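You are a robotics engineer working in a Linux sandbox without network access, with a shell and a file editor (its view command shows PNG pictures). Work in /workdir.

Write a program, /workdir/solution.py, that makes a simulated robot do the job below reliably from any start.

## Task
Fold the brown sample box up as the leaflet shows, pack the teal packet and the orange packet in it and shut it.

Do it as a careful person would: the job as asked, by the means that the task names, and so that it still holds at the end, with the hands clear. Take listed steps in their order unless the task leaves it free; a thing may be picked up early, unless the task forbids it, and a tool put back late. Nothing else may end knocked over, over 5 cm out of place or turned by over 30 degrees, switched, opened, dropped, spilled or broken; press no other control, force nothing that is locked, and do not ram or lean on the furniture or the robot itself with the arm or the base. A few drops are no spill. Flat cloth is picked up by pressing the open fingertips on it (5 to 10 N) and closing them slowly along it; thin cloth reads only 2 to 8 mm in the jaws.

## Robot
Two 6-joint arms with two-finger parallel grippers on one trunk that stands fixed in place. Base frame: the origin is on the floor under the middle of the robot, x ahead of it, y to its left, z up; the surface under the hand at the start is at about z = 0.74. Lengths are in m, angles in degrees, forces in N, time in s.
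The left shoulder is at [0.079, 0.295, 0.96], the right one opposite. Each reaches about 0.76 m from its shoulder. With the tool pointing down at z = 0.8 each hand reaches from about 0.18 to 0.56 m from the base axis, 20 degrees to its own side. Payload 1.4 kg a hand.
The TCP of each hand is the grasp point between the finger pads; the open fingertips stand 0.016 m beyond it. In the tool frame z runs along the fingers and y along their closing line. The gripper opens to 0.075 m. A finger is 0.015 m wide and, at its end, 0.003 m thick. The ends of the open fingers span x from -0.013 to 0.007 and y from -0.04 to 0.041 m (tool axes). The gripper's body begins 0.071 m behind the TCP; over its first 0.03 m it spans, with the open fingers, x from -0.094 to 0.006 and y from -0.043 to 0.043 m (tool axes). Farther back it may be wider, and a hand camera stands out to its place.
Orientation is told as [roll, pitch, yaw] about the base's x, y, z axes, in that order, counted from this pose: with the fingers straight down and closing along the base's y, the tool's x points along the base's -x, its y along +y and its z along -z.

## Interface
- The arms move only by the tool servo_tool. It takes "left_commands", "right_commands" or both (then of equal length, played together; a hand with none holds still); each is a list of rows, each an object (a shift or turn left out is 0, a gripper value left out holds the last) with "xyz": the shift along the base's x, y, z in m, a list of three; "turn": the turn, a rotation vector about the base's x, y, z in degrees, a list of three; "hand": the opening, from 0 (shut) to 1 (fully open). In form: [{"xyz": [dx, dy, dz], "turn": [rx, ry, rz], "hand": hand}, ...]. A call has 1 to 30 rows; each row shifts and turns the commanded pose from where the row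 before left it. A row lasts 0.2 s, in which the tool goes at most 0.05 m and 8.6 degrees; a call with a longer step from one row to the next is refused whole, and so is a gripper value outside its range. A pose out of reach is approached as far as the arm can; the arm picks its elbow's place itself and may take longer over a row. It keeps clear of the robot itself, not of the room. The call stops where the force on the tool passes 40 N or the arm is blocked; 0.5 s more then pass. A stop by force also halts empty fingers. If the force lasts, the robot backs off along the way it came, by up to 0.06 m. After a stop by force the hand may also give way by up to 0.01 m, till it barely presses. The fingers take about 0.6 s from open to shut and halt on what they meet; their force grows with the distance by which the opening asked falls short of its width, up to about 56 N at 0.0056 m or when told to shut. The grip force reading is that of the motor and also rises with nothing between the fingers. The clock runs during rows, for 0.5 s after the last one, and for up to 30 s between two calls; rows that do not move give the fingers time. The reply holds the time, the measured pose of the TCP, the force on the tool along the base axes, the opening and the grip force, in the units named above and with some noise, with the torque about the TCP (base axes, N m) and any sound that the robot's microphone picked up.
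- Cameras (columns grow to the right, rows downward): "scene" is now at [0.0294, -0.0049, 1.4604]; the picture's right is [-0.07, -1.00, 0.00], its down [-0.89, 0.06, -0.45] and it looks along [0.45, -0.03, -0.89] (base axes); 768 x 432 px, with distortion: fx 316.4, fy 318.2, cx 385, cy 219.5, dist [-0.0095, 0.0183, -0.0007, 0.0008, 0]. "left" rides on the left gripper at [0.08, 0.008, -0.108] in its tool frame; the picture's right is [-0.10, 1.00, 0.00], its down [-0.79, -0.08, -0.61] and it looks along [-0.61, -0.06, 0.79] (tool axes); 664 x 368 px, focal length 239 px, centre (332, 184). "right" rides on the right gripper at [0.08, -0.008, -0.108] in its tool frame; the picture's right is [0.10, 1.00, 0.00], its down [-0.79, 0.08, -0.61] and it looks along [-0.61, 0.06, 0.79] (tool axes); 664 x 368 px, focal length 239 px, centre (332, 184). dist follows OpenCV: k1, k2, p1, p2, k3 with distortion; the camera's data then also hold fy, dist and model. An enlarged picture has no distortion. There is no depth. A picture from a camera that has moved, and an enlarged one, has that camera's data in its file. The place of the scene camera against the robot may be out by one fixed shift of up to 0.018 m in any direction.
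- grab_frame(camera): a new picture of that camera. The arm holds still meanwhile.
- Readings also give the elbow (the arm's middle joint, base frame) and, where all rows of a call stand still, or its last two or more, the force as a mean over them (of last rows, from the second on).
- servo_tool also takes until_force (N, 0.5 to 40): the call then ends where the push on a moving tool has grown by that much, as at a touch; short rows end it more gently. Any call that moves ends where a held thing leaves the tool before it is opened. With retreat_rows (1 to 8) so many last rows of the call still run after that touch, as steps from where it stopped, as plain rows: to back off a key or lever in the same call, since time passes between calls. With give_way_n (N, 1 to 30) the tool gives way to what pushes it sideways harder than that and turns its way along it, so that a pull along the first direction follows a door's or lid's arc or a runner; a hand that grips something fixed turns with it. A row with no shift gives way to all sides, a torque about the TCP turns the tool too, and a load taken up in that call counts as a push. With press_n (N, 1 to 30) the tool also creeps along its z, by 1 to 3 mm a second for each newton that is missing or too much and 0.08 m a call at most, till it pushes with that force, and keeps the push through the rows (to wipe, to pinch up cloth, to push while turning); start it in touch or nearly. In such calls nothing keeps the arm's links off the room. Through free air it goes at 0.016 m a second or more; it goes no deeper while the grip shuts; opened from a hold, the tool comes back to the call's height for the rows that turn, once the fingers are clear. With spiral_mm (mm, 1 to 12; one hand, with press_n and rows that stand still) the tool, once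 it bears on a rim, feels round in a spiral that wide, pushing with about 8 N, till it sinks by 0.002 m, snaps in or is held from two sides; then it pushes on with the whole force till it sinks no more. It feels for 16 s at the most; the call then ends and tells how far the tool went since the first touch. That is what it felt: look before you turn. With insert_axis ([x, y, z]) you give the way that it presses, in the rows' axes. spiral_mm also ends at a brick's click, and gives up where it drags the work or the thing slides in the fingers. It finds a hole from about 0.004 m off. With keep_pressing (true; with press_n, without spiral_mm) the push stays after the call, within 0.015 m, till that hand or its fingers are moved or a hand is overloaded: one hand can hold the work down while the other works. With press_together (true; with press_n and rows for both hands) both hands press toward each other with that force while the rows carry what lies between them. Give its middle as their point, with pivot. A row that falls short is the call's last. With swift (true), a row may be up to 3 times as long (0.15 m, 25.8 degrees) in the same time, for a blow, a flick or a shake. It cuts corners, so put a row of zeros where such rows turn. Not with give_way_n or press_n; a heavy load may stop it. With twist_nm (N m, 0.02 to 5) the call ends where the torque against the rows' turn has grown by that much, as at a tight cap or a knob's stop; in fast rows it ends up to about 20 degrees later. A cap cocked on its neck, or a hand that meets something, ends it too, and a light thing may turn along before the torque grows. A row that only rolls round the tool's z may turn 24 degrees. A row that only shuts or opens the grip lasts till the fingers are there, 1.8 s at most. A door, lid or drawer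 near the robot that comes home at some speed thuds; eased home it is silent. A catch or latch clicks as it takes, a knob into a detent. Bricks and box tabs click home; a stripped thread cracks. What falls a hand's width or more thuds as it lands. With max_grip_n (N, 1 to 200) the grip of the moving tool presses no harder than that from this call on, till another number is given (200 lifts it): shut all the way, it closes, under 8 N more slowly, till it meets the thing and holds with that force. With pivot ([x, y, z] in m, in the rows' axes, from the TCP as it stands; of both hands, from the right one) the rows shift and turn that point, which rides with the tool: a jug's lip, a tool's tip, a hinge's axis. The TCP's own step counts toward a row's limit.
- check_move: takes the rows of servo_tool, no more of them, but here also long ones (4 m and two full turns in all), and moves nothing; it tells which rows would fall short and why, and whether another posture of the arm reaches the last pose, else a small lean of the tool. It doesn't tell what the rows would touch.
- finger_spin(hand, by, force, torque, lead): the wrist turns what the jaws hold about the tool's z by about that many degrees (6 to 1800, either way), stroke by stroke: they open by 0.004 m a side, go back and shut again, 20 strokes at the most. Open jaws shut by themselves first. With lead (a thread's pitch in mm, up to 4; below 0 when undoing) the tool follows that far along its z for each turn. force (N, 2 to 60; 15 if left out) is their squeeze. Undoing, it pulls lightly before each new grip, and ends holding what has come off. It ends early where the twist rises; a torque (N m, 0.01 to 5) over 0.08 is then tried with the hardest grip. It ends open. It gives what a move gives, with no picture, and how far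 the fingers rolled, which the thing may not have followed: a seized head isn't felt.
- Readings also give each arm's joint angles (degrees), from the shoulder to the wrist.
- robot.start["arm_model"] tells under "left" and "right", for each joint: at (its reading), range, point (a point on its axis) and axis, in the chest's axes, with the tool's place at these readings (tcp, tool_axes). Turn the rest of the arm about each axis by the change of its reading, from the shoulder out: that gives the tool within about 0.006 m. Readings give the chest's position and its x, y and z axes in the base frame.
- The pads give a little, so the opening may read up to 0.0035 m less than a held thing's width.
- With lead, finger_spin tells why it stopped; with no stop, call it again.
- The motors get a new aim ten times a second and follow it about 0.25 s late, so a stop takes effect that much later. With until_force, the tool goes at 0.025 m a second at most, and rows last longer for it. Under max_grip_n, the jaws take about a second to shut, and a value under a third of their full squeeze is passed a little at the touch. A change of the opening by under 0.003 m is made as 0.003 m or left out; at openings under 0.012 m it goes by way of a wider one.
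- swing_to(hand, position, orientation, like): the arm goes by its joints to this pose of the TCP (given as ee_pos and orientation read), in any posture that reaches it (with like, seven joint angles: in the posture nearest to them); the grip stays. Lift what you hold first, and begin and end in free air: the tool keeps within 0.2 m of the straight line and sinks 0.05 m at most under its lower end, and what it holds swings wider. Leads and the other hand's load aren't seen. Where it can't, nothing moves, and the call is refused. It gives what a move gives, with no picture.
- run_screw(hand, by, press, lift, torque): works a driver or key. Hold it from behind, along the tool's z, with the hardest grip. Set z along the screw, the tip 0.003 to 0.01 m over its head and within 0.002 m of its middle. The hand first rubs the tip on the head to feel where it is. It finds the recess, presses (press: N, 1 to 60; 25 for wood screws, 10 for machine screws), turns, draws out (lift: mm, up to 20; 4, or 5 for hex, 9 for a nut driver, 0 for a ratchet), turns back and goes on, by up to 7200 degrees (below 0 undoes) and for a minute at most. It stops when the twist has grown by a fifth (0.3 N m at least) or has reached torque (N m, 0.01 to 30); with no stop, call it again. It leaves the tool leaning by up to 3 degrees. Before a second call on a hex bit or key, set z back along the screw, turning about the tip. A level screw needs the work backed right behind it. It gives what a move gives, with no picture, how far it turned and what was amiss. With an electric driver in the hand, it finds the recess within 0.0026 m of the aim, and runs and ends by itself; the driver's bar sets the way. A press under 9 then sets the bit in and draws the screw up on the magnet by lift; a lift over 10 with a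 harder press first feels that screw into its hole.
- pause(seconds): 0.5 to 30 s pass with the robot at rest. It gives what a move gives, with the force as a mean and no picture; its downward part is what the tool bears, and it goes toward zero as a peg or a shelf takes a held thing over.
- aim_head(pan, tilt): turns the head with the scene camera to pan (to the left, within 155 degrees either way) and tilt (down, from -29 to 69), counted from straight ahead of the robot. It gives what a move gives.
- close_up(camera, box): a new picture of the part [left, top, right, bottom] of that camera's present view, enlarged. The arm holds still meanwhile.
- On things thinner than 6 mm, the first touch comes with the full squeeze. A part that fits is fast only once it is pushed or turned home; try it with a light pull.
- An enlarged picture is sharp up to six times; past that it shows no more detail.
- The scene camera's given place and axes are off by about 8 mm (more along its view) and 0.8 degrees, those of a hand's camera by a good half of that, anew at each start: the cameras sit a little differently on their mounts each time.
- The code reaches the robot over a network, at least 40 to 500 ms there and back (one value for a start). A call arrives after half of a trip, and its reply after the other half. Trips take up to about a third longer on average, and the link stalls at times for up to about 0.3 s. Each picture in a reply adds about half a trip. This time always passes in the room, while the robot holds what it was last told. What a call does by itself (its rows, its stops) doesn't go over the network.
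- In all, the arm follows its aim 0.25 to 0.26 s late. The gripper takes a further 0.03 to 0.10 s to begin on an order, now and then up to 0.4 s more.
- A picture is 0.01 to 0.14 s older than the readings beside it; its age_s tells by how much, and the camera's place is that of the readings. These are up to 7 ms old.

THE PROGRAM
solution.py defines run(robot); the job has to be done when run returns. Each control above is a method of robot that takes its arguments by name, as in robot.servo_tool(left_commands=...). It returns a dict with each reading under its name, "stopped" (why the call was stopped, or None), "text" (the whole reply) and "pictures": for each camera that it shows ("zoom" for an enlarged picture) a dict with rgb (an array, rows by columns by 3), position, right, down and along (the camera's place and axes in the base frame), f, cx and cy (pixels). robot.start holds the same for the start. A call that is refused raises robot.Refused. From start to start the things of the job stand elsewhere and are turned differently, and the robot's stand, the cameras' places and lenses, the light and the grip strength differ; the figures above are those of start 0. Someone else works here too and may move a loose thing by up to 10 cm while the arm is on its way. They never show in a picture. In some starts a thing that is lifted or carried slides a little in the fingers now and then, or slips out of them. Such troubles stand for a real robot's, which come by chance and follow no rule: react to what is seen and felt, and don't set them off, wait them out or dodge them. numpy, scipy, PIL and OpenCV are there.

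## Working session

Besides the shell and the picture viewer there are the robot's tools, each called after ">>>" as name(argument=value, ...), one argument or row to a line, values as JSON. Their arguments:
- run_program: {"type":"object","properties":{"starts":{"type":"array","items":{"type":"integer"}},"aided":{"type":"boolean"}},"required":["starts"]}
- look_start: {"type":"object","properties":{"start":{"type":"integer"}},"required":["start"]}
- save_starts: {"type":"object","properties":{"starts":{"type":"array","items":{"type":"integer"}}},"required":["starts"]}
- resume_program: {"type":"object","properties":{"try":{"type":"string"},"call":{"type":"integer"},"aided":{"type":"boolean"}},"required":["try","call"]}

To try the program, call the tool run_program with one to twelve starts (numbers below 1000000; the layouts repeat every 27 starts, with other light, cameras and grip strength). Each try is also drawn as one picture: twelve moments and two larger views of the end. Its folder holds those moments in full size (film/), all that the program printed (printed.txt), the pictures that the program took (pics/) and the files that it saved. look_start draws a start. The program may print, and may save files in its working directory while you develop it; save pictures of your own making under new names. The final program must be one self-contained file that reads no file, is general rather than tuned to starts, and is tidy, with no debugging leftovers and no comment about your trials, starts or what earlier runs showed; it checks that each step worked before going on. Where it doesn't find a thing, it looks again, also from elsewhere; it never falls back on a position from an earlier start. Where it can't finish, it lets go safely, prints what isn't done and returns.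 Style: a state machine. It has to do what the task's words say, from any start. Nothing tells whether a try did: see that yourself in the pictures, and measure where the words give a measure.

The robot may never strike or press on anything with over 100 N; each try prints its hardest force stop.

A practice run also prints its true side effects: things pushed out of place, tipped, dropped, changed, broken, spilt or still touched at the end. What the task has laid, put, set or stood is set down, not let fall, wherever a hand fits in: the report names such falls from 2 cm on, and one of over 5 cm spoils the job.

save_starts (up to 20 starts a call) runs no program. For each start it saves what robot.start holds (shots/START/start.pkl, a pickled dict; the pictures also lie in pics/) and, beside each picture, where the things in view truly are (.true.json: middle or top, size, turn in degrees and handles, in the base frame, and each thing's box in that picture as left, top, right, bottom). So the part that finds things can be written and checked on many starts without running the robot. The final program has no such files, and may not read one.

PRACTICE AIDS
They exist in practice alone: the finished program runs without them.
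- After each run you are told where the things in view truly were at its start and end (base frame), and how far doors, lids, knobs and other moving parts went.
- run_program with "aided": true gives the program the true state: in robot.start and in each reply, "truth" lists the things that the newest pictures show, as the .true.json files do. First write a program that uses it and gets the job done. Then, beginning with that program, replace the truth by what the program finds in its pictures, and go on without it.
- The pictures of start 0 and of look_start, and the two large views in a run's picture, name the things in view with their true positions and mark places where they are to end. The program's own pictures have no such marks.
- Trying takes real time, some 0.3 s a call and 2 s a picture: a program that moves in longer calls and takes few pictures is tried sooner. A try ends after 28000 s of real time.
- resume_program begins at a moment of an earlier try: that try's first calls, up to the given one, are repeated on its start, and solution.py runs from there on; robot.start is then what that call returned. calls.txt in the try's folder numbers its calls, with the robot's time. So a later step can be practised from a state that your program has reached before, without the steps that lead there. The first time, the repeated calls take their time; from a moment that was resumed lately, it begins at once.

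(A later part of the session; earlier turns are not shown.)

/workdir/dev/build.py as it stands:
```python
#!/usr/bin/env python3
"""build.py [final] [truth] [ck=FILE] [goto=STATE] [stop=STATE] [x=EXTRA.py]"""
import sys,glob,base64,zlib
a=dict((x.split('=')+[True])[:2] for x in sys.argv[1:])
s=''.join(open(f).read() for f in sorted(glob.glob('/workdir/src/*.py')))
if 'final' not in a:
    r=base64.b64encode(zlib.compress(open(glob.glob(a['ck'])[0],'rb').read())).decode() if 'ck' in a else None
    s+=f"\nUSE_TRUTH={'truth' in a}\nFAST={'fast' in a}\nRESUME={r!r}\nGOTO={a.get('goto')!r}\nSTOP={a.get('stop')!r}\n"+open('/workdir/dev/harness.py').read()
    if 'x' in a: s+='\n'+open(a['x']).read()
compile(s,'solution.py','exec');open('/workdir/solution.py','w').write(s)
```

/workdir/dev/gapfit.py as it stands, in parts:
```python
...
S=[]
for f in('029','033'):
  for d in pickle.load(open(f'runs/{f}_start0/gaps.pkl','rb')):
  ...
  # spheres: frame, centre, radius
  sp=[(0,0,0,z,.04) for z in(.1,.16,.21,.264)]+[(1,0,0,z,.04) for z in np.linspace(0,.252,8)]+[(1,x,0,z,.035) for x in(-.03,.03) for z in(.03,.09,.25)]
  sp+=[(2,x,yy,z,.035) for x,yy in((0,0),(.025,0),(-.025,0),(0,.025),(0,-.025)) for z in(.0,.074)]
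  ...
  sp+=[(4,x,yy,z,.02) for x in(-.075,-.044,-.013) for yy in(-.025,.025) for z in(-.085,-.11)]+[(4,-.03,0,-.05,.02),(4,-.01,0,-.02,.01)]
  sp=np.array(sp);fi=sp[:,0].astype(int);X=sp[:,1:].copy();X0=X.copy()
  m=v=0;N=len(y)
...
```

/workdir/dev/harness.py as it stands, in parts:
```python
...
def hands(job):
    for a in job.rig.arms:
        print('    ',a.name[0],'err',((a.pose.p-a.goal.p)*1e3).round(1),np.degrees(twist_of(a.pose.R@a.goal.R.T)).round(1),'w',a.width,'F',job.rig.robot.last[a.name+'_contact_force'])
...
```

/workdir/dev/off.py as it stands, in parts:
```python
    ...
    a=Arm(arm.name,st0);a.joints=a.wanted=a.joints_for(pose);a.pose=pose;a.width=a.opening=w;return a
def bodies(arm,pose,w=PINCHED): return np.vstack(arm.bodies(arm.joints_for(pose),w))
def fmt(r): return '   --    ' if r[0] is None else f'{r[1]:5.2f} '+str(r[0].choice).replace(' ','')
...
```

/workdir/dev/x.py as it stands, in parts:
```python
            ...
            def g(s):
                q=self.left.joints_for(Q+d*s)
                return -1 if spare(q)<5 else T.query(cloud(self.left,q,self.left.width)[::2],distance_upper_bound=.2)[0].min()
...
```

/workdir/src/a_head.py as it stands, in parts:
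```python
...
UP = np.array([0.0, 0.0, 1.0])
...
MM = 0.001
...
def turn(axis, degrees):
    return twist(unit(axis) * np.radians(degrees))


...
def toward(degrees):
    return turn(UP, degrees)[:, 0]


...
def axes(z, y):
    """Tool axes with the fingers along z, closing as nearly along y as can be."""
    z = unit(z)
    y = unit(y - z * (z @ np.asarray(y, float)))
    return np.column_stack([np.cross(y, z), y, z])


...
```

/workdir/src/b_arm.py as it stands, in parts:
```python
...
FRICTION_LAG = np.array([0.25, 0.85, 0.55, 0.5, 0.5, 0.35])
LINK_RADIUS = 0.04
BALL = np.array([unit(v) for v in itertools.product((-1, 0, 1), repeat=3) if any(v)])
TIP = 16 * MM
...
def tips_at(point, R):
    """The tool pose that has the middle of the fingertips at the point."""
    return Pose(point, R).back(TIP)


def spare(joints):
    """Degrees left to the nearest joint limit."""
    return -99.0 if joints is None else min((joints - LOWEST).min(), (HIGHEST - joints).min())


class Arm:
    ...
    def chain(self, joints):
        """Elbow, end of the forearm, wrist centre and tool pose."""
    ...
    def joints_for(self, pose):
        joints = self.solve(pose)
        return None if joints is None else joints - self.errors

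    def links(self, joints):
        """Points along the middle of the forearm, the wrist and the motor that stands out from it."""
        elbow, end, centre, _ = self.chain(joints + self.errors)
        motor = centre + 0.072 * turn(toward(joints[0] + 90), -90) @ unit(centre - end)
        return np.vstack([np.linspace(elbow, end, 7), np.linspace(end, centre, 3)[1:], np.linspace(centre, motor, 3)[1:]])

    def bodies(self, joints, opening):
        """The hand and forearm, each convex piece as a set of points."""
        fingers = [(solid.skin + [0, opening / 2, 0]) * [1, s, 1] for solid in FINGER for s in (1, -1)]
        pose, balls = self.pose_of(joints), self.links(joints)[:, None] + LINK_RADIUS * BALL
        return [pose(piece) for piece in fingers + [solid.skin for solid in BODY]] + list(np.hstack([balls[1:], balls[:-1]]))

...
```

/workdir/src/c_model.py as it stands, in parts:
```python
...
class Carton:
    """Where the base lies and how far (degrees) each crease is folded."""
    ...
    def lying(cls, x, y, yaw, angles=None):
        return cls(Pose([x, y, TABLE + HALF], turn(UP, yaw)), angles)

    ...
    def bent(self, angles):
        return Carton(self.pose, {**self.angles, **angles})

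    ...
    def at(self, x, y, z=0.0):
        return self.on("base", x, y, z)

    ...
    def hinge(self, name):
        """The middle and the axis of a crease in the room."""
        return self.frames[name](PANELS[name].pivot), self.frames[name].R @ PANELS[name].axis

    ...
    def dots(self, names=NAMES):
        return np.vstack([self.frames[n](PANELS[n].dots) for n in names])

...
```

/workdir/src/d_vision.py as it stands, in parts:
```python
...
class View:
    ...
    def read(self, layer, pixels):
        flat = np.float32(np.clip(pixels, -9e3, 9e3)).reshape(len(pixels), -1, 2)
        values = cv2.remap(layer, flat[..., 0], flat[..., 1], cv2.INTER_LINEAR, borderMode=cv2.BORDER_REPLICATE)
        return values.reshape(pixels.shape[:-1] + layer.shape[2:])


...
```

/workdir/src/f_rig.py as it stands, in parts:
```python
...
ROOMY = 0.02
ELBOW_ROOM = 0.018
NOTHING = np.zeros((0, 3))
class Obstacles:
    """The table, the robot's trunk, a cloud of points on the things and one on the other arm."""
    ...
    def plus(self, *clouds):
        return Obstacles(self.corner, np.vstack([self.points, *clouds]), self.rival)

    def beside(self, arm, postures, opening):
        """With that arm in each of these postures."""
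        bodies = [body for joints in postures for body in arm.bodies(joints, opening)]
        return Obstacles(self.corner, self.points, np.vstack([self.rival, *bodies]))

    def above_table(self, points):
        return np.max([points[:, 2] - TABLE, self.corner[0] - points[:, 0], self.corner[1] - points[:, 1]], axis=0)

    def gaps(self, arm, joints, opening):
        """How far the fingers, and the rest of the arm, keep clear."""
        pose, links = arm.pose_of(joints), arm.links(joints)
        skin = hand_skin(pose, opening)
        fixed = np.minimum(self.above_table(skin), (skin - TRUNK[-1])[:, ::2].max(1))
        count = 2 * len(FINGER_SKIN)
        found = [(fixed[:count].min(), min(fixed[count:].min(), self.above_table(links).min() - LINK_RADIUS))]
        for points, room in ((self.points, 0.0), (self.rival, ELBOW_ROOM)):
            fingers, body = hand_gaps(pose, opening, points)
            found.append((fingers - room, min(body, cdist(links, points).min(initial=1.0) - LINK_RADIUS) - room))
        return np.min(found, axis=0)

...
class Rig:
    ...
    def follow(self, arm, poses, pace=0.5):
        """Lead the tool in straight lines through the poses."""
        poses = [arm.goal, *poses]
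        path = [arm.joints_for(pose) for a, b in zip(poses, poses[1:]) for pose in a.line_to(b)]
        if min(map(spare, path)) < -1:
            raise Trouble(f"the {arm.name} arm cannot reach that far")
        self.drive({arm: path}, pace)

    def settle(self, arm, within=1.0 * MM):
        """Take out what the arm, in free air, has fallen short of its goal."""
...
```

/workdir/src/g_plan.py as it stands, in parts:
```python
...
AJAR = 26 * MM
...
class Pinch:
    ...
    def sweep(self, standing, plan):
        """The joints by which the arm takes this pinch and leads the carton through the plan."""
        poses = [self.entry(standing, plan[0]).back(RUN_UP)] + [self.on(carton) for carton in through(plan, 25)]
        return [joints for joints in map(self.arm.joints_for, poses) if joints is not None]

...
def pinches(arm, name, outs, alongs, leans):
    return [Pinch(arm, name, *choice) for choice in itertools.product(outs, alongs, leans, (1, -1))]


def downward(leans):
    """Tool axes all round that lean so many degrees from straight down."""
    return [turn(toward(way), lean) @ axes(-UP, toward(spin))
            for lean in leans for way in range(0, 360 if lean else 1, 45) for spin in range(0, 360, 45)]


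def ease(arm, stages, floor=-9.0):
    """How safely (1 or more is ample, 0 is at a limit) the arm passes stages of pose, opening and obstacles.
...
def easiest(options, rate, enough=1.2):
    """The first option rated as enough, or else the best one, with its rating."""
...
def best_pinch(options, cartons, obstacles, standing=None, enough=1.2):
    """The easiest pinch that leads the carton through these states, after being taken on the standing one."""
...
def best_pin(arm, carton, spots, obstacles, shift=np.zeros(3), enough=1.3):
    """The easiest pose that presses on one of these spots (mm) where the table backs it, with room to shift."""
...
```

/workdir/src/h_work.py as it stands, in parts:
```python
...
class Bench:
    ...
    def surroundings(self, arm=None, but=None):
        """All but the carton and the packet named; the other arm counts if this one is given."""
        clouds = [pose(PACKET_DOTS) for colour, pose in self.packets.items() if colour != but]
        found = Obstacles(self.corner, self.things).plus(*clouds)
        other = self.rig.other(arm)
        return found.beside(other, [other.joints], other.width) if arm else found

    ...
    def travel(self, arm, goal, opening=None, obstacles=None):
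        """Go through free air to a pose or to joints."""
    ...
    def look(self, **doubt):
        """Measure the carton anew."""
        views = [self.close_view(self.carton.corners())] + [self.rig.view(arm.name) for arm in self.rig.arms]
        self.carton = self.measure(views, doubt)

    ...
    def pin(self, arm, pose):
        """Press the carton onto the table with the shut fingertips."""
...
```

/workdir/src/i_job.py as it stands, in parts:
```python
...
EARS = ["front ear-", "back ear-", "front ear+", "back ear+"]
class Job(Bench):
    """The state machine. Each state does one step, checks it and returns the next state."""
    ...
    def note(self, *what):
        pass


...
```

```bash
cd /workdir && sed -i "s/for f in('029','033')/for f in('029','033','036')/" dev/gapfit.py && python3 - <<'EOF'
s=open('/workdir/dev/gapfit.py').read()
a=s.index('  sp=[(0,0,0,z');b=s.index('  sp=np.array(sp)')
s=s[:a]+'''  sp=[(0,0,0,z,.04) for z in(.06,.11,.16,.21,.264)]+[(1,-.055*(1-z/.252),0,z,.04) for z in np.linspace(.02,.252,8)]+[(1,0,yy,0,.04) for yy in(-.02,.02)]+[(1,-.03,0,0,.04)]
  sp+=[(2,0,0,z,.035) for z in(.0,.037,.074)]+[(2,-.037,0,.074,.03),(2,-.077,0,.074,.03)]+[(3,0,0,.04,.03)]
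  sp+=[(4,x,yy,z,.015) for x in(-.085,-.044,-.005) for yy in(-.035,.035) for z in(-.055,-.1)]+[(4,-.03,0,-.05,.02),(4,-.01,0,-.02,.01),(4,.08,0,-.12,.01)]
'''+s[b:]
open('/workdir/dev/gapfit.py','w').write(s)
EOF
python3 dev/gapfit.py | head -30
```

```text
1323 384
0 3.6090075020561057 [-0.131 19.032 32.18  48.91 ] [-27.1   -20.857 -10.473]
100 0.5523458254031224 [-1.375  4.041  9.635 21.34 ] [-8.333 -5.603 -0.763]
200 0.5025934257397235 [-1.41   3.95   9.751 21.583] [-7.423 -5.657 -0.785]
300 0.4871163519801971 [-1.414  3.842  9.251 20.799] [-7.35  -5.602 -0.797]
400 0.4769792256825233 [-1.234  3.938  9.924 20.686] [-7.295 -5.186 -0.614]
500 0.47177178195291647 [-1.367  3.835  8.577 20.602] [-7.603 -4.766 -0.726]
599 0.44086745199689364 [-1.5    3.07   8.376 17.953] [-8.066 -4.816 -0.747]
0 [ 0  0 60 40] [ 0  0 60 40] 0
0 [ 18 -10 117  39] [  0   0 110  40] 1
0 [  0  -4 162  35] [  0   0 160  40] 1
0 [  1  -1 220  44] [  0   0 210  40] 3
0 [  5  -3 266  47] [  0   0 264  40] 2
1 [-51   0  20  40] [-51   0  20  40] 0
1 [-45  30  38  52] [-43   0  53  40] 43
1 [-37 -13  77  46] [-36   0  86  40] 1
1 [-20   0 127  26] [-29   0 119  40] 3
1 [-42  -2 152  34] [-22   0 153  40] 6
1 [ -7   0 184  29] [-14   0 186  40] 11
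1 [-25  14 225  27] [ -7   0 219  40] 7
1 [ 11   1 248  40] [  0   0 252  40] 10
1 [  1 -21   3  44] [  0 -20   0  40] 0
1 [-8 23  7 40] [ 0 20  0 40] 8
1 [-30   0   0  40] [-30   0   0  40] 0
2 [-6  1 10 47] [ 0  0  0 35] 42
2 [-11   1  39  39] [ 0  0 37 35] 8
2 [ 6  3 66 27] [ 0  0 74 35] 1
2 [-71   1  60  31] [-37   0  74  30] 94
2 [-75   1  85  27] [-77   0  74  30] 108
3 [-29  10  28  19] [ 0  0 40 30] 4
```

```bash
cd /workdir && python3 - <<'EOF'
def sub(f,a,b):
    s=open(f).read();assert s.count(a)==1,(f,a,s.count(a));open(f,'w').write(s.replace(a,b))
s=open('src/b_arm.py').read()
a=s.index('        """Points along the middle of the forearm, the wrist');b=s.index('    def bodies')
s=s[:a]+'''        """Points along the middle of the arm, from above the elbow to the motor that stands out from the wrist."""
        elbow, end, centre, _ = self.chain(joints + self.errors)
        square = turn(toward(joints[0] + 90), -90)
        knee = elbow + (end - elbow) * 0.14 + square @ (end - elbow) * 0.17
        motor = centre + square @ (centre - end)
        return np.vstack([np.linspace(self.foot, elbow, 6)[3:], np.linspace(knee, end, 6),
                          np.linspace(end, centre, 3)[1:], np.linspace(centre, motor, 3)[1:]])

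'''+s[b:]
s=s.replace('LINK_RADIUS = 0.04\n','LINK_RADII = np.array([42, 46, 60, 72, 56, 46, 42, 42, 50, 44, 36, 40, 40]) * MM\n').replace('LINK_RADIUS * BALL','LINK_RADII[:, None, None] * BALL')
open('src/b_arm.py','w').write(s)
sub('src/f_rig.py','self.above_table(links).min() - LINK_RADIUS','(self.above_table(links) - LINK_RADII).min()')
sub('src/f_rig.py','cdist(links, points).min(initial=1.0) - LINK_RADIUS','(cdist(points, links) - LINK_RADII).min(initial=1.0)')
EOF
cat > /tmp/t.py <<'EOF'
__name__='x'
exec(open('/workdir/dev/gapfit.py').read())
O=Obstacles((9,9));g=np.array([O.beside(Rt,[s[1]],s[4]).gaps(L,s[0],s[3]) for s in S])*1e3+18
print(np.percentile(g.min(1)[y==1],[10,50,75,90,95,99,100]),np.percentile(g.min(1)[y==0],[0,10,50]))
EOF
python3 /tmp/t.py
cat > /tmp/t.py <<'EOF'
exec(open('/workdir/dev/off.py').read())
ELBOW_ROOM=.01
O=Obstacles((0.2,-.18))
def earp(arm,name):
    d=1 if name in('front ear+','back ear-') else -1
    return pinches(arm,name,[45,39],[0,-5*d],[d*l for l in(90,75,105)])
def pinr(arm,carton,spots,obstacles):
    places=[carton.at(x,y,1.5) for x,y in spots];places=[p for p in places if (p[:2]-obstacles.corner).min()>.012]
    obstacles=obstacles.plus(carton.dots())
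    return easiest([tips_at(p,R) for l in(0,15,30) for R in downward([l]) for p in places],lambda pose,floor:ease(arm,[(pose+.012*UP,0.,obstacles)],floor),1.5)[1]
Y=range(-60,-226,-15)
print(' '*16,*['%11d'%y for y in Y])
for name in EARS:
  for arm,o in((L,Rt),(Rt,L)):
    out=[]
    for yaw in Y:
      c=Carton.lying(.38,-.04,yaw,{'side+':88,'side-':88});plan=[c,c.bent({name:150})]
      p,s=best_pinch(earp(arm,name),plan,O,c,1.)
      if s<.5: out.append('%5.1f      '%s);continue
      spots=[(x,y) for x in(-45,0,45) for y in ((80,140,190) if 'front' in name else(-85,-145))]
      out.append('%5.1f/%4.1f '%(s,pinr(o,c,spots,O.beside(arm,p.sweep(c,plan),AJAR))))
    print('%-11s%-5s'%(name,arm.name),*out)
EOF
time python3 /tmp/t.py
```

```text
1323 384
[-21.021  -9.04   -3.25    3.126   6.583  10.882  16.007] [-30.165 -14.792  -6.989]
                         -60         -75         -90        -105        -120        -135        -150        -165        -180        -195        -210        -225
front ear- left    0.7/ 0.7    1.0/ 1.3    0.0        -1.0        -1.0        -1.0        -0.8         0.4         0.9/-0.3    0.9/ 1.8   -1.0        -1.0      
front ear- right  -1.0        -0.0        -0.0         0.9/-1.0    0.9/-1.0    0.9/-1.0   -0.0        -0.0        -1.0        -1.0        -1.0        -1.0      
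back ear-  left    1.2/ 2.0    1.2/ 1.5    0.7/ 2.0   -1.0        -1.0        -1.0        -1.0        -1.0        -1.0        -1.0        -1.0        -1.0      
back ear-  right  -1.0        -1.0        -1.0        -0.9        -0.0        -0.0         0.9/ 2.0    0.9/ 1.6    0.9/ 1.9    0.9/ 2.0   -0.0        -1.0      
front ear+ left   -1.0         0.9/-1.0   -0.0        -0.0        -0.3        -1.0        -1.0        -1.0        -0.5         1.2/ 1.8    1.2/ 1.7    1.2/ 1.7 
front ear+ right  -1.0        -1.0        -1.0         0.9/ 0.1    0.7/ 0.3    1.0/-1.0    1.2/-1.0    1.2/-1.0    1.2/-1.0    0.2        -1.0        -1.0      
back ear+  left   -1.0        -1.0        -1.0        -1.0        -1.0        -1.0        -1.0        -1.0         0.3         1.2/-1.0    1.2/-1.0    1.0/-1.0 
back ear+  right  -1.0        -1.0         0.6/ 1.7    1.2/ 1.5    1.2/ 2.0    1.2/ 2.0    1.2/ 2.0    1.2/ 2.0    1.5/ 1.5   -1.0        -1.0        -1.0      
real	0m11.662s
user	0m10.375s
sys	0m1.456s
```

```bash
cd /workdir && sed -i 's/^ELBOW_ROOM = 0.018/ELBOW_ROOM = 0.012/' src/f_rig.py && cat > dev/x.py <<'EOF'
def lift(self,arm,name,end,r,theta,pre,top,along=0,down=3):
    c=self.carton;rig=self.rig
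    pivot,axis=c.hinge(name);out=np.cross(UP,axis);pivot=pivot+axis*along*MM;W=.05
    opts=[]
    for flip in(1,-1):
        R=axes(turn(axis,-theta)@-UP,flip*out)
        opts.append((R,-flip*R[:,1]*W/2))
    def at(o,rr,a,dz=0): return tips_at(pivot+turn(axis,a)@out*rr*MM+o[1]+dz*MM*UP,o[0])
    o=max(opts,key=lambda o:spare(arm.joints_for(at(o,r,0))))
    z0=-1.5+3*np.sin(np.radians(theta))
    self.travel(arm,at(o,r+10,0,25),W);rig.settle(arm)
    rig.follow(arm,[at(o,r+10,0,z0-down)],.2);hands(self)
    rig.follow(arm,[at(o,r-pre,0,z0-down)],.15);hands(self);self.note('preloaded')
    rig.follow(arm,[at(o,r-pre,a) for a in np.linspace(0,20,5)],.15);hands(self);self.note('20')
    rig.follow(arm,[at(o,r-pre,a) for a in np.linspace(20,top,8)],.2);hands(self);self.note('top')
    rig.follow(arm,[arm.goal+out*.02+.04*UP],.5);self.look()
def exp(self):
    self.look()
    P,s=best_pin(self.right,self.carton,[(60,0)],self.surroundings().plus(self.carton.dots()+[0,.05,.15]));print(s)
    P=tips_at(self.carton.at(70,20,1.5),turn([1,0,0],25)@axes(-UP,[0,1,0]))
    self.pin(self.right,P);self.look()
    lift(self,self.left,'side-',None,47,15,12,60)
    lift(self,self.left,'front',None,100,15,12,45)
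Job.exp=exp
EOF
python3 dev/build.py truth fast 'ck=runs/024_start0/ck_0048*' goto=exp x=dev/x.py
```

```text
(no output)
```

>>> resume_program(
  try="024_start0",
  call=48,
  aided=true,
)

```text
start 0: the program ran to its end; ended at 155 s after 16 calls; force stops 0; side effects: sample box is still touched; picture: runs/037_start0/film.png
truly, at the start (base frame, m): brown sample box middle [0.386, -0.034, 0.741], turned -114.0 degrees; teal packet middle [0.317, 0.179, 0.749], turned -1.0 degrees; brown sample box inside top [0.388, -0.035, 0.743], turned -114.0 degrees; orange packet middle [0.532, 0.175, 0.749], turned -48.0 degrees; brown sample box right side middle [0.348, -0.122, 0.741], turned to -0.0 degrees (shut 90.0, open 0.0); brown sample box right front ear middle [0.268, -0.086, 0.741], turned to -0.0 degrees (shut 90.0, open 0.0); spool of white cord middle [0.45, 0.31, 0.763], turned 180.0 degrees; brown sample box front wall middle [0.308, 0.0, 0.741], turned to -0.0 degrees (shut 90.0, open 0.0); brown sample box wall top middle [0.283, 0.011, 0.741], turned to -0.0 degrees (shut 90.0, open 0.0); brown sample box right back ear middle [0.426, -0.156, 0.741], turned to 0.0 degrees (shut 90.0, open 0.0); brown sample box inner wall middle [0.258, 0.022, 0.741], turned to 0.0 degrees (shut 90.0, open 0.0); brown sample box left front ear middle [0.345, 0.088, 0.741], turned to -0.0 degrees (shut 90.0, open 0.0); brown sample box back wall middle [0.465, -0.069, 0.741], turned to -0.0 degrees (shut 90.0, open 0.0); brown sample box left side middle [0.425, 0.053, 0.741], turned to -0.0 degrees (shut 90.0, open 0.0); brown sample box left back ear middle [0.503, 0.019, 0.741], turned to 0.0 degrees (shut 90.0, open 0.0); brown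 sample box right lid wing middle [0.507, -0.18, 0.741], turned to 0.0 degrees (shut 90.0, open 0.0)
truly, at the end (base frame, m): brown sample box middle [0.386, -0.033, 0.741], turned -113.0 degrees; teal packet middle [0.317, 0.179, 0.749], turned -1.0 degrees; brown sample box inside top [0.388, -0.034, 0.743], turned -113.0 degrees; orange packet middle [0.532, 0.175, 0.749], turned -48.0 degrees; brown sample box right side middle [0.348, -0.121, 0.742], turned to 0.6 degrees (shut 90.0, open 0.0); brown sample box inner wall middle [0.258, 0.023, 0.742], turned to -0.0 degrees (shut 90.0, open 0.0); brown sample box wall top middle [0.282, 0.012, 0.742], turned to -0.0 degrees (shut 90.0, open 0.0); brown sample box right back ear middle [0.426, -0.155, 0.742], turned to 0.0 degrees (shut 90.0, open 0.0); brown sample box front wall middle [0.308, 0.001, 0.742], turned to 0.0 degrees (shut 90.0, open 0.0); brown sample box back wall middle [0.465, -0.067, 0.742], turned to 0.0 degrees (shut 90.0, open 0.0); brown sample box left front ear middle [0.344, 0.089, 0.742], turned to -0.0 degrees (shut 90.0, open 0.0); brown sample box right front ear middle [0.268, -0.086, 0.742], turned to 0.0 degrees (shut 90.0, open 0.0); brown sample box right lid wing middle [0.508, -0.178, 0.742], turned to 0.0 degrees (shut 90.0, open 0.0); brown sample box lid middle [0.539, -0.099, 0.742], turned to -0.0 degrees (shut 90.0, open 0.0); brown sample box left side middle [0.424, 0.055, 0.742], turned to 1.2 degrees (shut 90.0, open 0.0); brown sample box left back ear middle [0.502, 0.021, 0.742], turned to -0.0 degrees (shut 90.0, open 0.0)
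truly, parts that move: brown sample box right side turns from 90 (shut) to 0 (open) degrees: -0 at the start, -0 to 0.6 on the way, 0.6 at the end; brown sample box right front ear turns from 90 (shut) to 0 (open) degrees: -0 at the start, -0 to -0 on the way, 0 at the end; brown sample box front wall turns from 90 (shut) to 0 (open) degrees: -0 at the start, -0 to -0 on the way, 0 at the end; brown sample box wall top turns from 90 (shut) to 0 (open) degrees: -0 at the start, -0 to -0 on the way, -0 at the end; brown sample box right back ear turns from 90 (shut) to 0 (open) degrees: 0 at the start, 0 to 0 on the way, 0 at the end; brown sample box inner wall turns from 90 (shut) to 0 (open) degrees: 0 at the start, 0 to 0 on the way, -0 at the end; brown sample box left front ear turns from 90 (shut) to 0 (open) degrees: -0 at the start, -0 to -0 on the way, -0 at the end; brown sample box back wall turns from 90 (shut) to 0 (open) degrees: -0 at the start, -0 to -0 on the way, 0 at the end
 [48] look d=3mm (0.386,-0.034,0.741) yaw -114.0 tilt 0.0 
1.7002816040153843
 [53] look d=0mm (0.386,-0.034,0.741) yaw -113.7 tilt 0.0 
     l err [-2.6  0.7  2.1] [0.1 0.7 0.2] w 0.05 F [-2.1, 1.4, 3.2]
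     r err [-0.1  0.7 14.7] [ 0.5  0.  -0.1] w 0.0 F [-0.8, -1.0, 10.0]
     l err [ 2.9 10.9  2.2] [0.7 0.6 0.4] w 0.05 F [-6.7, 6.4, 1.1]
     r err [-0.2  0.8 14.7] [ 0.5  0.  -0.1] w 0.0 F [0.1, -2.2, 9.3]
 [60 t=146] preloaded | T (0.386,-0.033,0.741) yaw -113.5 tilt 0.0 
     l err [ 1.5  3.4 -4.3] [ 1.  -0.3 -0.1] w 0.05 F [6.6, -3.5, -3.6]
     r err [-0.3  0.8 14.7] [ 0.6  0.  -0.1] w 0.0 F [-0.3, -2.1, 10.1]
 [61 t=147] 20 | T (0.386,-0.033,0.741) yaw -113.5 tilt 0.0 s-=1
     l err [ 4.2  2.2 -3.2] [ 0.6 -0.8  0.3] w 0.05 F [7.8, -2.6, -3.3]
     r err [-0.2  0.8 14.7] [ 0.6  0.  -0.1] w 0.0 F [0.0, -1.4, 9.0]
 [62 t=149] top | T (0.386,-0.033,0.741) yaw -113.5 tilt 0.0 s-=1
 [63] look d=1mm (0.386,-0.033,0.741) yaw -113.5 tilt 0.0 s-=1
   !! 64 servo_tool None ["left hand out of reach, approached as far as the arm can: row 16 (row 16: the arm would meet the robot's body; short by 0.009 m and 5.0 degrees)"]
Traceback (most recent call last):
  File "solution.py", line 1601, in run
    state=state()
  File "solution.py", line 1629, in exp
    lift(self,self.left,'front',None,100,15,12,45)
    ~~~~^^^^^^^^^^^^^^^^^^^^^^^^^^^^^^^^^^^^^^^^^^
  File "solution.py", line 1617, in lift
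    self.travel(arm,at(o,r+10,0,25),W);rig.settle(arm)
    ~~~~~~~~~~~^^^^^^^^^^^^^^^^^^^^^^^
  File "solution.py", line 1155, in travel
    self.rig.drive({arm: path}, openings={arm: opening})
    ~~~~~~~~~~~~~~^^^^^^^^^^^^^^^^^^^^^^^^^^^^^^^^^^^^^^
  File "solution.py", line 904, in drive
    self.play(rows)
    ~~~~~~~~~^^^^^^
  File "solution.py", line 884, in play
    raise Trouble(f"a move was cut short ({reply['stopped'] or 'out of reach'})")
sol.Trouble: a move was cut short (out of reach)
     l err [0. 0. 0.] [0. 0. 0.] w 0.05 F [2.6, -3.9, -2.1]
     r err [-0.2  1.1 14.7] [ 0.7  0.1 -0.1] w 0.0 F [0.2, -2.6, 9.1]
```

```bash
cd /workdir; ls; ls src dev runs; wc -l src/*.py dev/*.py
```

```text
dev
last.sh
mont.py
p.sh
pics
runs
shots
solution.py
src
start0
dev:
build.py
dv.py
e1.py
e2.py
e3.py
e4.py
e5.py
e6.py
e7.py
e8.py
e9.py
gapfit.py
harness.py
lib.py
mk.sh
off.py
rect.py
s1.py
tr.py
v4.py
x.py

runs:
002_start0
003_start0
004_start0
005_start0
006_start0
007_start0
008_start0
009_start0
010_start0
011_start0
013_start0
014_start0
015_start0
015_start16
015_start8
016_start0
017_start0
018_start0
019_start0
020_start0
021_start0
022_start0
022_start16
022_start8
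023_start11
023_start13
023_start18
023_start19
023_start2
023_start23
024_start0
025_start0
026_start0
027_start0
028_start0
029_start0
030_start0
031_start0
032_start0
033_start0
034_start0
035_start0
036_start0
037_start0

src:
a_head.py
b_arm.py
c_model.py
d_vision.py
e_find.py
f_rig.py
g_plan.py
h_work.py
i_job.py
    99 src/a_head.py
   173 src/b_arm.py
   135 src/c_model.py
   254 src/d_vision.py
   110 src/e_find.py
   229 src/f_rig.py
   111 src/g_plan.py
   167 src/h_work.py
   219 src/i_job.py
    10 dev/build.py
    24 dev/dv.py
    20 dev/e1.py
    27 dev/e2.py
    22 dev/e3.py
    15 dev/e4.py
    29 dev/e5.py
    30 dev/e6.py
    28 dev/e7.py
    25 dev/e8.py
    12 dev/e9.py
    41 dev/gapfit.py
   102 dev/harness.py
   119 dev/lib.py
    25 dev/off.py
    21 dev/rect.py
     8 dev/s1.py
     8 dev/tr.py
    13 dev/v4.py
    24 dev/x.py
  2100 total
```

```bash
cd /workdir; cat src/a_head.py src/b_arm.py
```

```text
import itertools
import math

import cv2
import numpy as np
from scipy.optimize import least_squares
from scipy.spatial import ConvexHull, cKDTree
from scipy.spatial.distance import cdist
from scipy.spatial.transform import Rotation

UP = np.array([0.0, 0.0, 1.0])
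TABLE = 0.74
MM = 0.001


class Trouble(Exception):
    """A step did not go as planned."""


# ---------------------------------------------------------------- geometry

def unit(v):
    v = np.asarray(v, float)
    return v / np.linalg.norm(v)


def twist(vector):
    return cv2.Rodrigues(np.array(vector, float))[0]


def twist_of(R):
    return Rotation.from_matrix(R).as_rotvec()


def turn(axis, degrees):
    return twist(unit(axis) * np.radians(degrees))


def heading(v):
    return np.degrees(np.arctan2(v[1], v[0]))


def toward(degrees):
    return turn(UP, degrees)[:, 0]


def wrap(degrees):
    return (degrees + 180.0) % 360.0 - 180.0


def axes(z, y):
    """Tool axes with the fingers along z, closing as nearly along y as can be."""
    z = unit(z)
    y = unit(y - z * (z @ np.asarray(y, float)))
    return np.column_stack([np.cross(y, z), y, z])


def steps(start, end, size):
    """Even steps of at most that size, with both ends."""
    return np.linspace(start, end, 1 + max(1, math.ceil(np.abs(np.subtract(end, start)).max() / size)))


class Pose:
    """A place with axes, or the rigid motion that leads there."""

    def __init__(self, p=(0, 0, 0), R=np.eye(3)):
        self.p, self.R = np.array(p, float), np.array(R, float)

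    @classmethod
    def about(cls, point, axis, degrees):
        R = turn(axis, degrees)
        return cls(point - R @ point, R)

    def __call__(self, points):
        return np.asarray(points) @ self.R.T + self.p

    def __matmul__(self, other):
        return Pose(self(other.p), self.R @ other.R)

    def __add__(self, shift):
        return Pose(self.p + shift, self.R)

    def inverse(self):
        return Pose(-self.p @ self.R, self.R.T)

    def back(self, distance):
        return self + -distance * self.R[:, 2]

    def apart(self, other):
        """Distance (m) and angle (degrees) to another pose."""
        cosine = ((self.R * other.R).sum() - 1) / 2
        return np.linalg.norm(self.p - other.p), math.degrees(math.acos(min(1.0, max(-1.0, cosine))))

    def line_to(self, other, size=8 * MM):
        """Poses along the straight way to another, without this one."""
        distance, angle = self.apart(other)
        spin = twist_of(other.R @ self.R.T)
        return [Pose(self.p + (other.p - self.p) * t, twist(spin * t) @ self.R)
                for t in steps(0, 1, 1 / max(distance / size, angle / 4, 1))[1:]]


# ---------------------------------------------------------------- the arms

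UPPER_ARM, FOREARM, WRIST, ELBOW_SET = 0.264, 0.25225, 0.074, 103.755
WRIST_IN_TOOL = np.array([-0.044, 0.0, -0.16625])
LOWEST = np.array([-120, -88, 14, -88, -88, -118.0])
HIGHEST = np.array([120, 118, 175, 88, 88, 118.0])
FRICTION_LAG = np.array([0.25, 0.85, 0.55, 0.5, 0.5, 0.35])
LINK_RADII = np.array([42, 46, 60, 72, 56, 46, 42, 42, 50, 44, 36, 40, 40]) * MM
BALL = np.array([unit(v) for v in itertools.product((-1, 0, 1), repeat=3) if any(v)])
TIP = 16 * MM
WIDE = 75 * MM


class Solid:
    """A convex piece of the hand, from rectangles (z, x from, x to, y from, y to) in mm along the tool."""

    def __init__(self, *sections):
        self.corners = np.array([[x, y, z] for z, x0, x1, y0, y1 in sections
                                 for x in (x0, x1) for y in (y0, y1)]) * MM
        self.planes = np.unique(ConvexHull(self.corners).equations.round(6), axis=0)
        self.skin = np.unique(np.vstack([steps(a, b, 12 * MM) for a, b in itertools.combinations(self.corners, 2)
                                         if (np.abs(np.array([a, b]) @ self.planes[:, :3].T + self.planes[:, 3])
                                             < 1e-5).all(0).sum() > 1]).round(4), axis=0)

    def gap(self, points):
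        return (self.planes[:, :3] @ points.T + self.planes[:, 3:]).max(0).min(initial=1.0)


FINGER = [Solid((16, -5, 7, 0, 3), (-19, -38, 7, 0, 15.7)), Solid((-19, -38, 7, 0, 15.7), (-71, -94, 7, 0, 35))]
BODY = [Solid((-71, -94, 6, -43, 43), (-101, -94, 6, -43, 43)),
        Solid((-101, -94, -12, -31, 31), (-118, -94, -12, -31, 31)),
        Solid((-118, -75, -13, -31, 31), (-200, -75, -13, -31, 31)),
        Solid((-90, 62, 100, -24, 24), (-130, 62, 100, -24, 24)),
        Solid((-105, -13, 70, -16, 16), (-130, -13, 70, -16, 16))]
FINGER_SKIN, BODY_SKIN = (np.vstack([solid.skin for solid in solids]) for solids in (FINGER, BODY))


def hand_skin(pose, opening):
    finger = FINGER_SKIN + [0, opening / 2, 0]
    return pose(np.vstack([finger, finger * [1, -1, 1], BODY_SKIN]))


def hand_gaps(pose, opening, points):
    """How far the points keep from the fingers and from the rest of the hand."""
    local = (points - pose.p) @ pose.R
    local = local[(np.abs(local - [0, 0, -0.09]) < [0.14, 0.11, 0.15]).all(1)]
    beside = np.column_stack([local[:, 0], np.abs(local[:, 1]) - opening / 2, local[:, 2]])
    return min(solid.gap(beside) for solid in FINGER), min(solid.gap(local) for solid in BODY)


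def tips_at(point, R):
    """The tool pose that has the middle of the fingertips at the point."""
    return Pose(point, R).back(TIP)


def spare(joints):
    """Degrees left to the nearest joint limit."""
    return -99.0 if joints is None else min((joints - LOWEST).min(), (HIGHEST - joints).min())


class Arm:
    """One arm: its kinematics, the errors found in its readings, and what it was last told.

    Joints (degrees) are azimuth, shoulder, elbow, wrist pitch, wrist side and roll, as they read.
    Poses are true ones unless they are called read.
    """

    def __init__(self, name, reply):
        self.name = name
        self.side = 1 if name == "left" else -1
        self.foot = np.array([0.06, 0.3 * self.side, 0.96])
        self.errors = np.zeros(6)
        self.mount = Pose()
        self.edges = np.array([-FRICTION_LAG, FRICTION_LAG])
        self.take(reply)
        self.opening = self.width
        self.forget_aim()

    def take(self, reply):
        turned = Rotation.from_euler("xyz", reply[self.name + "_orientation"], degrees=True).as_matrix()
        self.read = Pose(reply[self.name + "_ee_pos"], turned @ np.diag([-1.0, 1.0, -1.0]))
        self.joints = self.solve(self.read, stretch=True)
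        self.pose = self.pose_of(self.joints)
        self.width = reply[self.name + "_gripper_width"]

    def forget_aim(self):
        self.aim, self.wanted, self.way = self.read, self.joints, np.zeros(6)

    @property
    def goal(self):
        return self.pose_of(self.wanted)

    def chain(self, joints):
        """Elbow, end of the forearm, wrist centre and tool pose."""
        azimuth, shoulder, elbow, pitch, side, roll = np.radians(joints)
        ahead = np.array([math.cos(azimuth), math.sin(azimuth), 0.0])
        left = np.array([-ahead[1], ahead[0], 0.0])

        def rising(angle):
            return ahead * math.cos(angle) + UP * math.sin(angle)

        slope = math.pi / 2 - shoulder - elbow - pitch
        first = self.foot + 0.02 * ahead + UPPER_ARM * rising(math.pi / 2 - shoulder)
        second = first + FOREARM * rising(math.radians(ELBOW_SET) - shoulder - elbow)
        centre = second + WRIST * rising(slope)
        z = rising(slope) * math.cos(side) + left * math.sin(side)
        x, y = rising(slope - math.pi / 2), left * math.cos(side) - rising(slope) * math.sin(side)
        R = np.array([x * math.cos(roll) + y * math.sin(roll), y * math.cos(roll) - x * math.sin(roll), z]).T
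        return first, second, centre, Pose(centre - R @ WRIST_IN_TOOL, R)

    def solve(self, pose, stretch=False):
        """The joints for a read pose, or None where it is too far."""
        w = pose(WRIST_IN_TOOL) - self.foot
        azimuth = math.atan2(w[1], w[0])
        ahead = np.array([math.cos(azimuth), math.sin(azimuth), 0.0])
        x, y, z = pose.R.T
        side = math.asin(min(1.0, max(-1.0, z[1] * ahead[0] - z[0] * ahead[1])))
        slope = math.atan2(z[2], z @ ahead)
        slope -= 2 * math.pi * (slope > math.pi / 2)
        out, high = w @ ahead - 0.02 - WRIST * math.cos(slope), w[2] - WRIST * math.sin(slope)
        span = math.hypot(out, high)
        cosine = (UPPER_ARM ** 2 + span ** 2 - FOREARM ** 2) / (2 * UPPER_ARM * span)
        if cosine > 1 and not stretch:
            return None
        upper = math.atan2(high, out) + math.acos(min(1.0, cosine))
        fore = math.atan2(high - UPPER_ARM * math.sin(upper), out - UPPER_ARM * math.cos(upper))
        plain = ahead * math.sin(slope) - UP * math.cos(slope)
        set_off = math.radians(ELBOW_SET - 90)
        return np.degrees([azimuth, math.pi / 2 - upper, set_off + upper - fore, fore - set_off - slope, side,
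                           math.atan2(-y @ plain, x @ plain)])

    def pose_of(self, joints):
        return self.chain(joints + self.errors)[3]

    def joints_for(self, pose):
        joints = self.solve(pose)
        return None if joints is None else joints - self.errors

    def links(self, joints):
        """Points along the middle of the arm, from above the elbow to the motor that stands out from the wrist."""
        elbow, end, centre, _ = self.chain(joints + self.errors)
        square = turn(toward(joints[0] + 90), -90)
        knee = elbow + (end - elbow) * 0.14 + square @ (end - elbow) * 0.17
        motor = centre + square @ (centre - end)
        return np.vstack([np.linspace(self.foot, elbow, 6)[3:], np.linspace(knee, end, 6),
                          np.linspace(end, centre, 3)[1:], np.linspace(centre, motor, 3)[1:]])

    def bodies(self, joints, opening):
        """The hand and forearm, each convex piece as a set of points."""
        fingers = [(solid.skin + [0, opening / 2, 0]) * [1, s, 1] for solid in FINGER for s in (1, -1)]
        pose, balls = self.pose_of(joints), self.links(joints)[:, None] + LINK_RADII[:, None, None] * BALL
        return [pose(piece) for piece in fingers + [solid.skin for solid in BODY]] + list(np.hstack([balls[1:], balls[:-1]]))

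    def rows_to(self, joints):
        """The rows (mostly one) that bring the arm to these joints, led ahead by what friction holds back."""
        self.way = np.clip(self.way + (joints - self.wanted) / 0.15, -1, 1)
        self.wanted = joints
        lead = self.edges.mean(0) + self.way * (self.edges[1] - self.edges[0]) / 2
        before, self.aim = self.aim, self.chain(np.clip(joints + lead, LOWEST, HIGHEST))[3]
        shift, spin = self.aim.p - before.p, np.degrees(twist_of(self.aim.R @ before.R.T))
        count = 1 + int(max(np.linalg.norm(shift) / 0.048, np.linalg.norm(spin) / 8.4))
        return [{"xyz": (shift / count).tolist(), "turn": (spin / count).tolist()} for _ in range(count)]

    def learn_lag(self):
        """In free air: note how far each joint stopped short, and turn those that went too far."""
        lag = self.solve(self.aim, stretch=True) - self.joints
        for edge, sign in zip(self.edges, (-1, 1)):
            sliding = self.way * sign > 0.9
            edge[sliding] = np.clip(lag, sign * FRICTION_LAG - 1.2, sign * FRICTION_LAG + 1.2)[sliding]
        short = self.wanted - self.joints
        self.way = np.where(np.abs(short) > 0.07, np.sign(short), 0.8 * self.way)
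```

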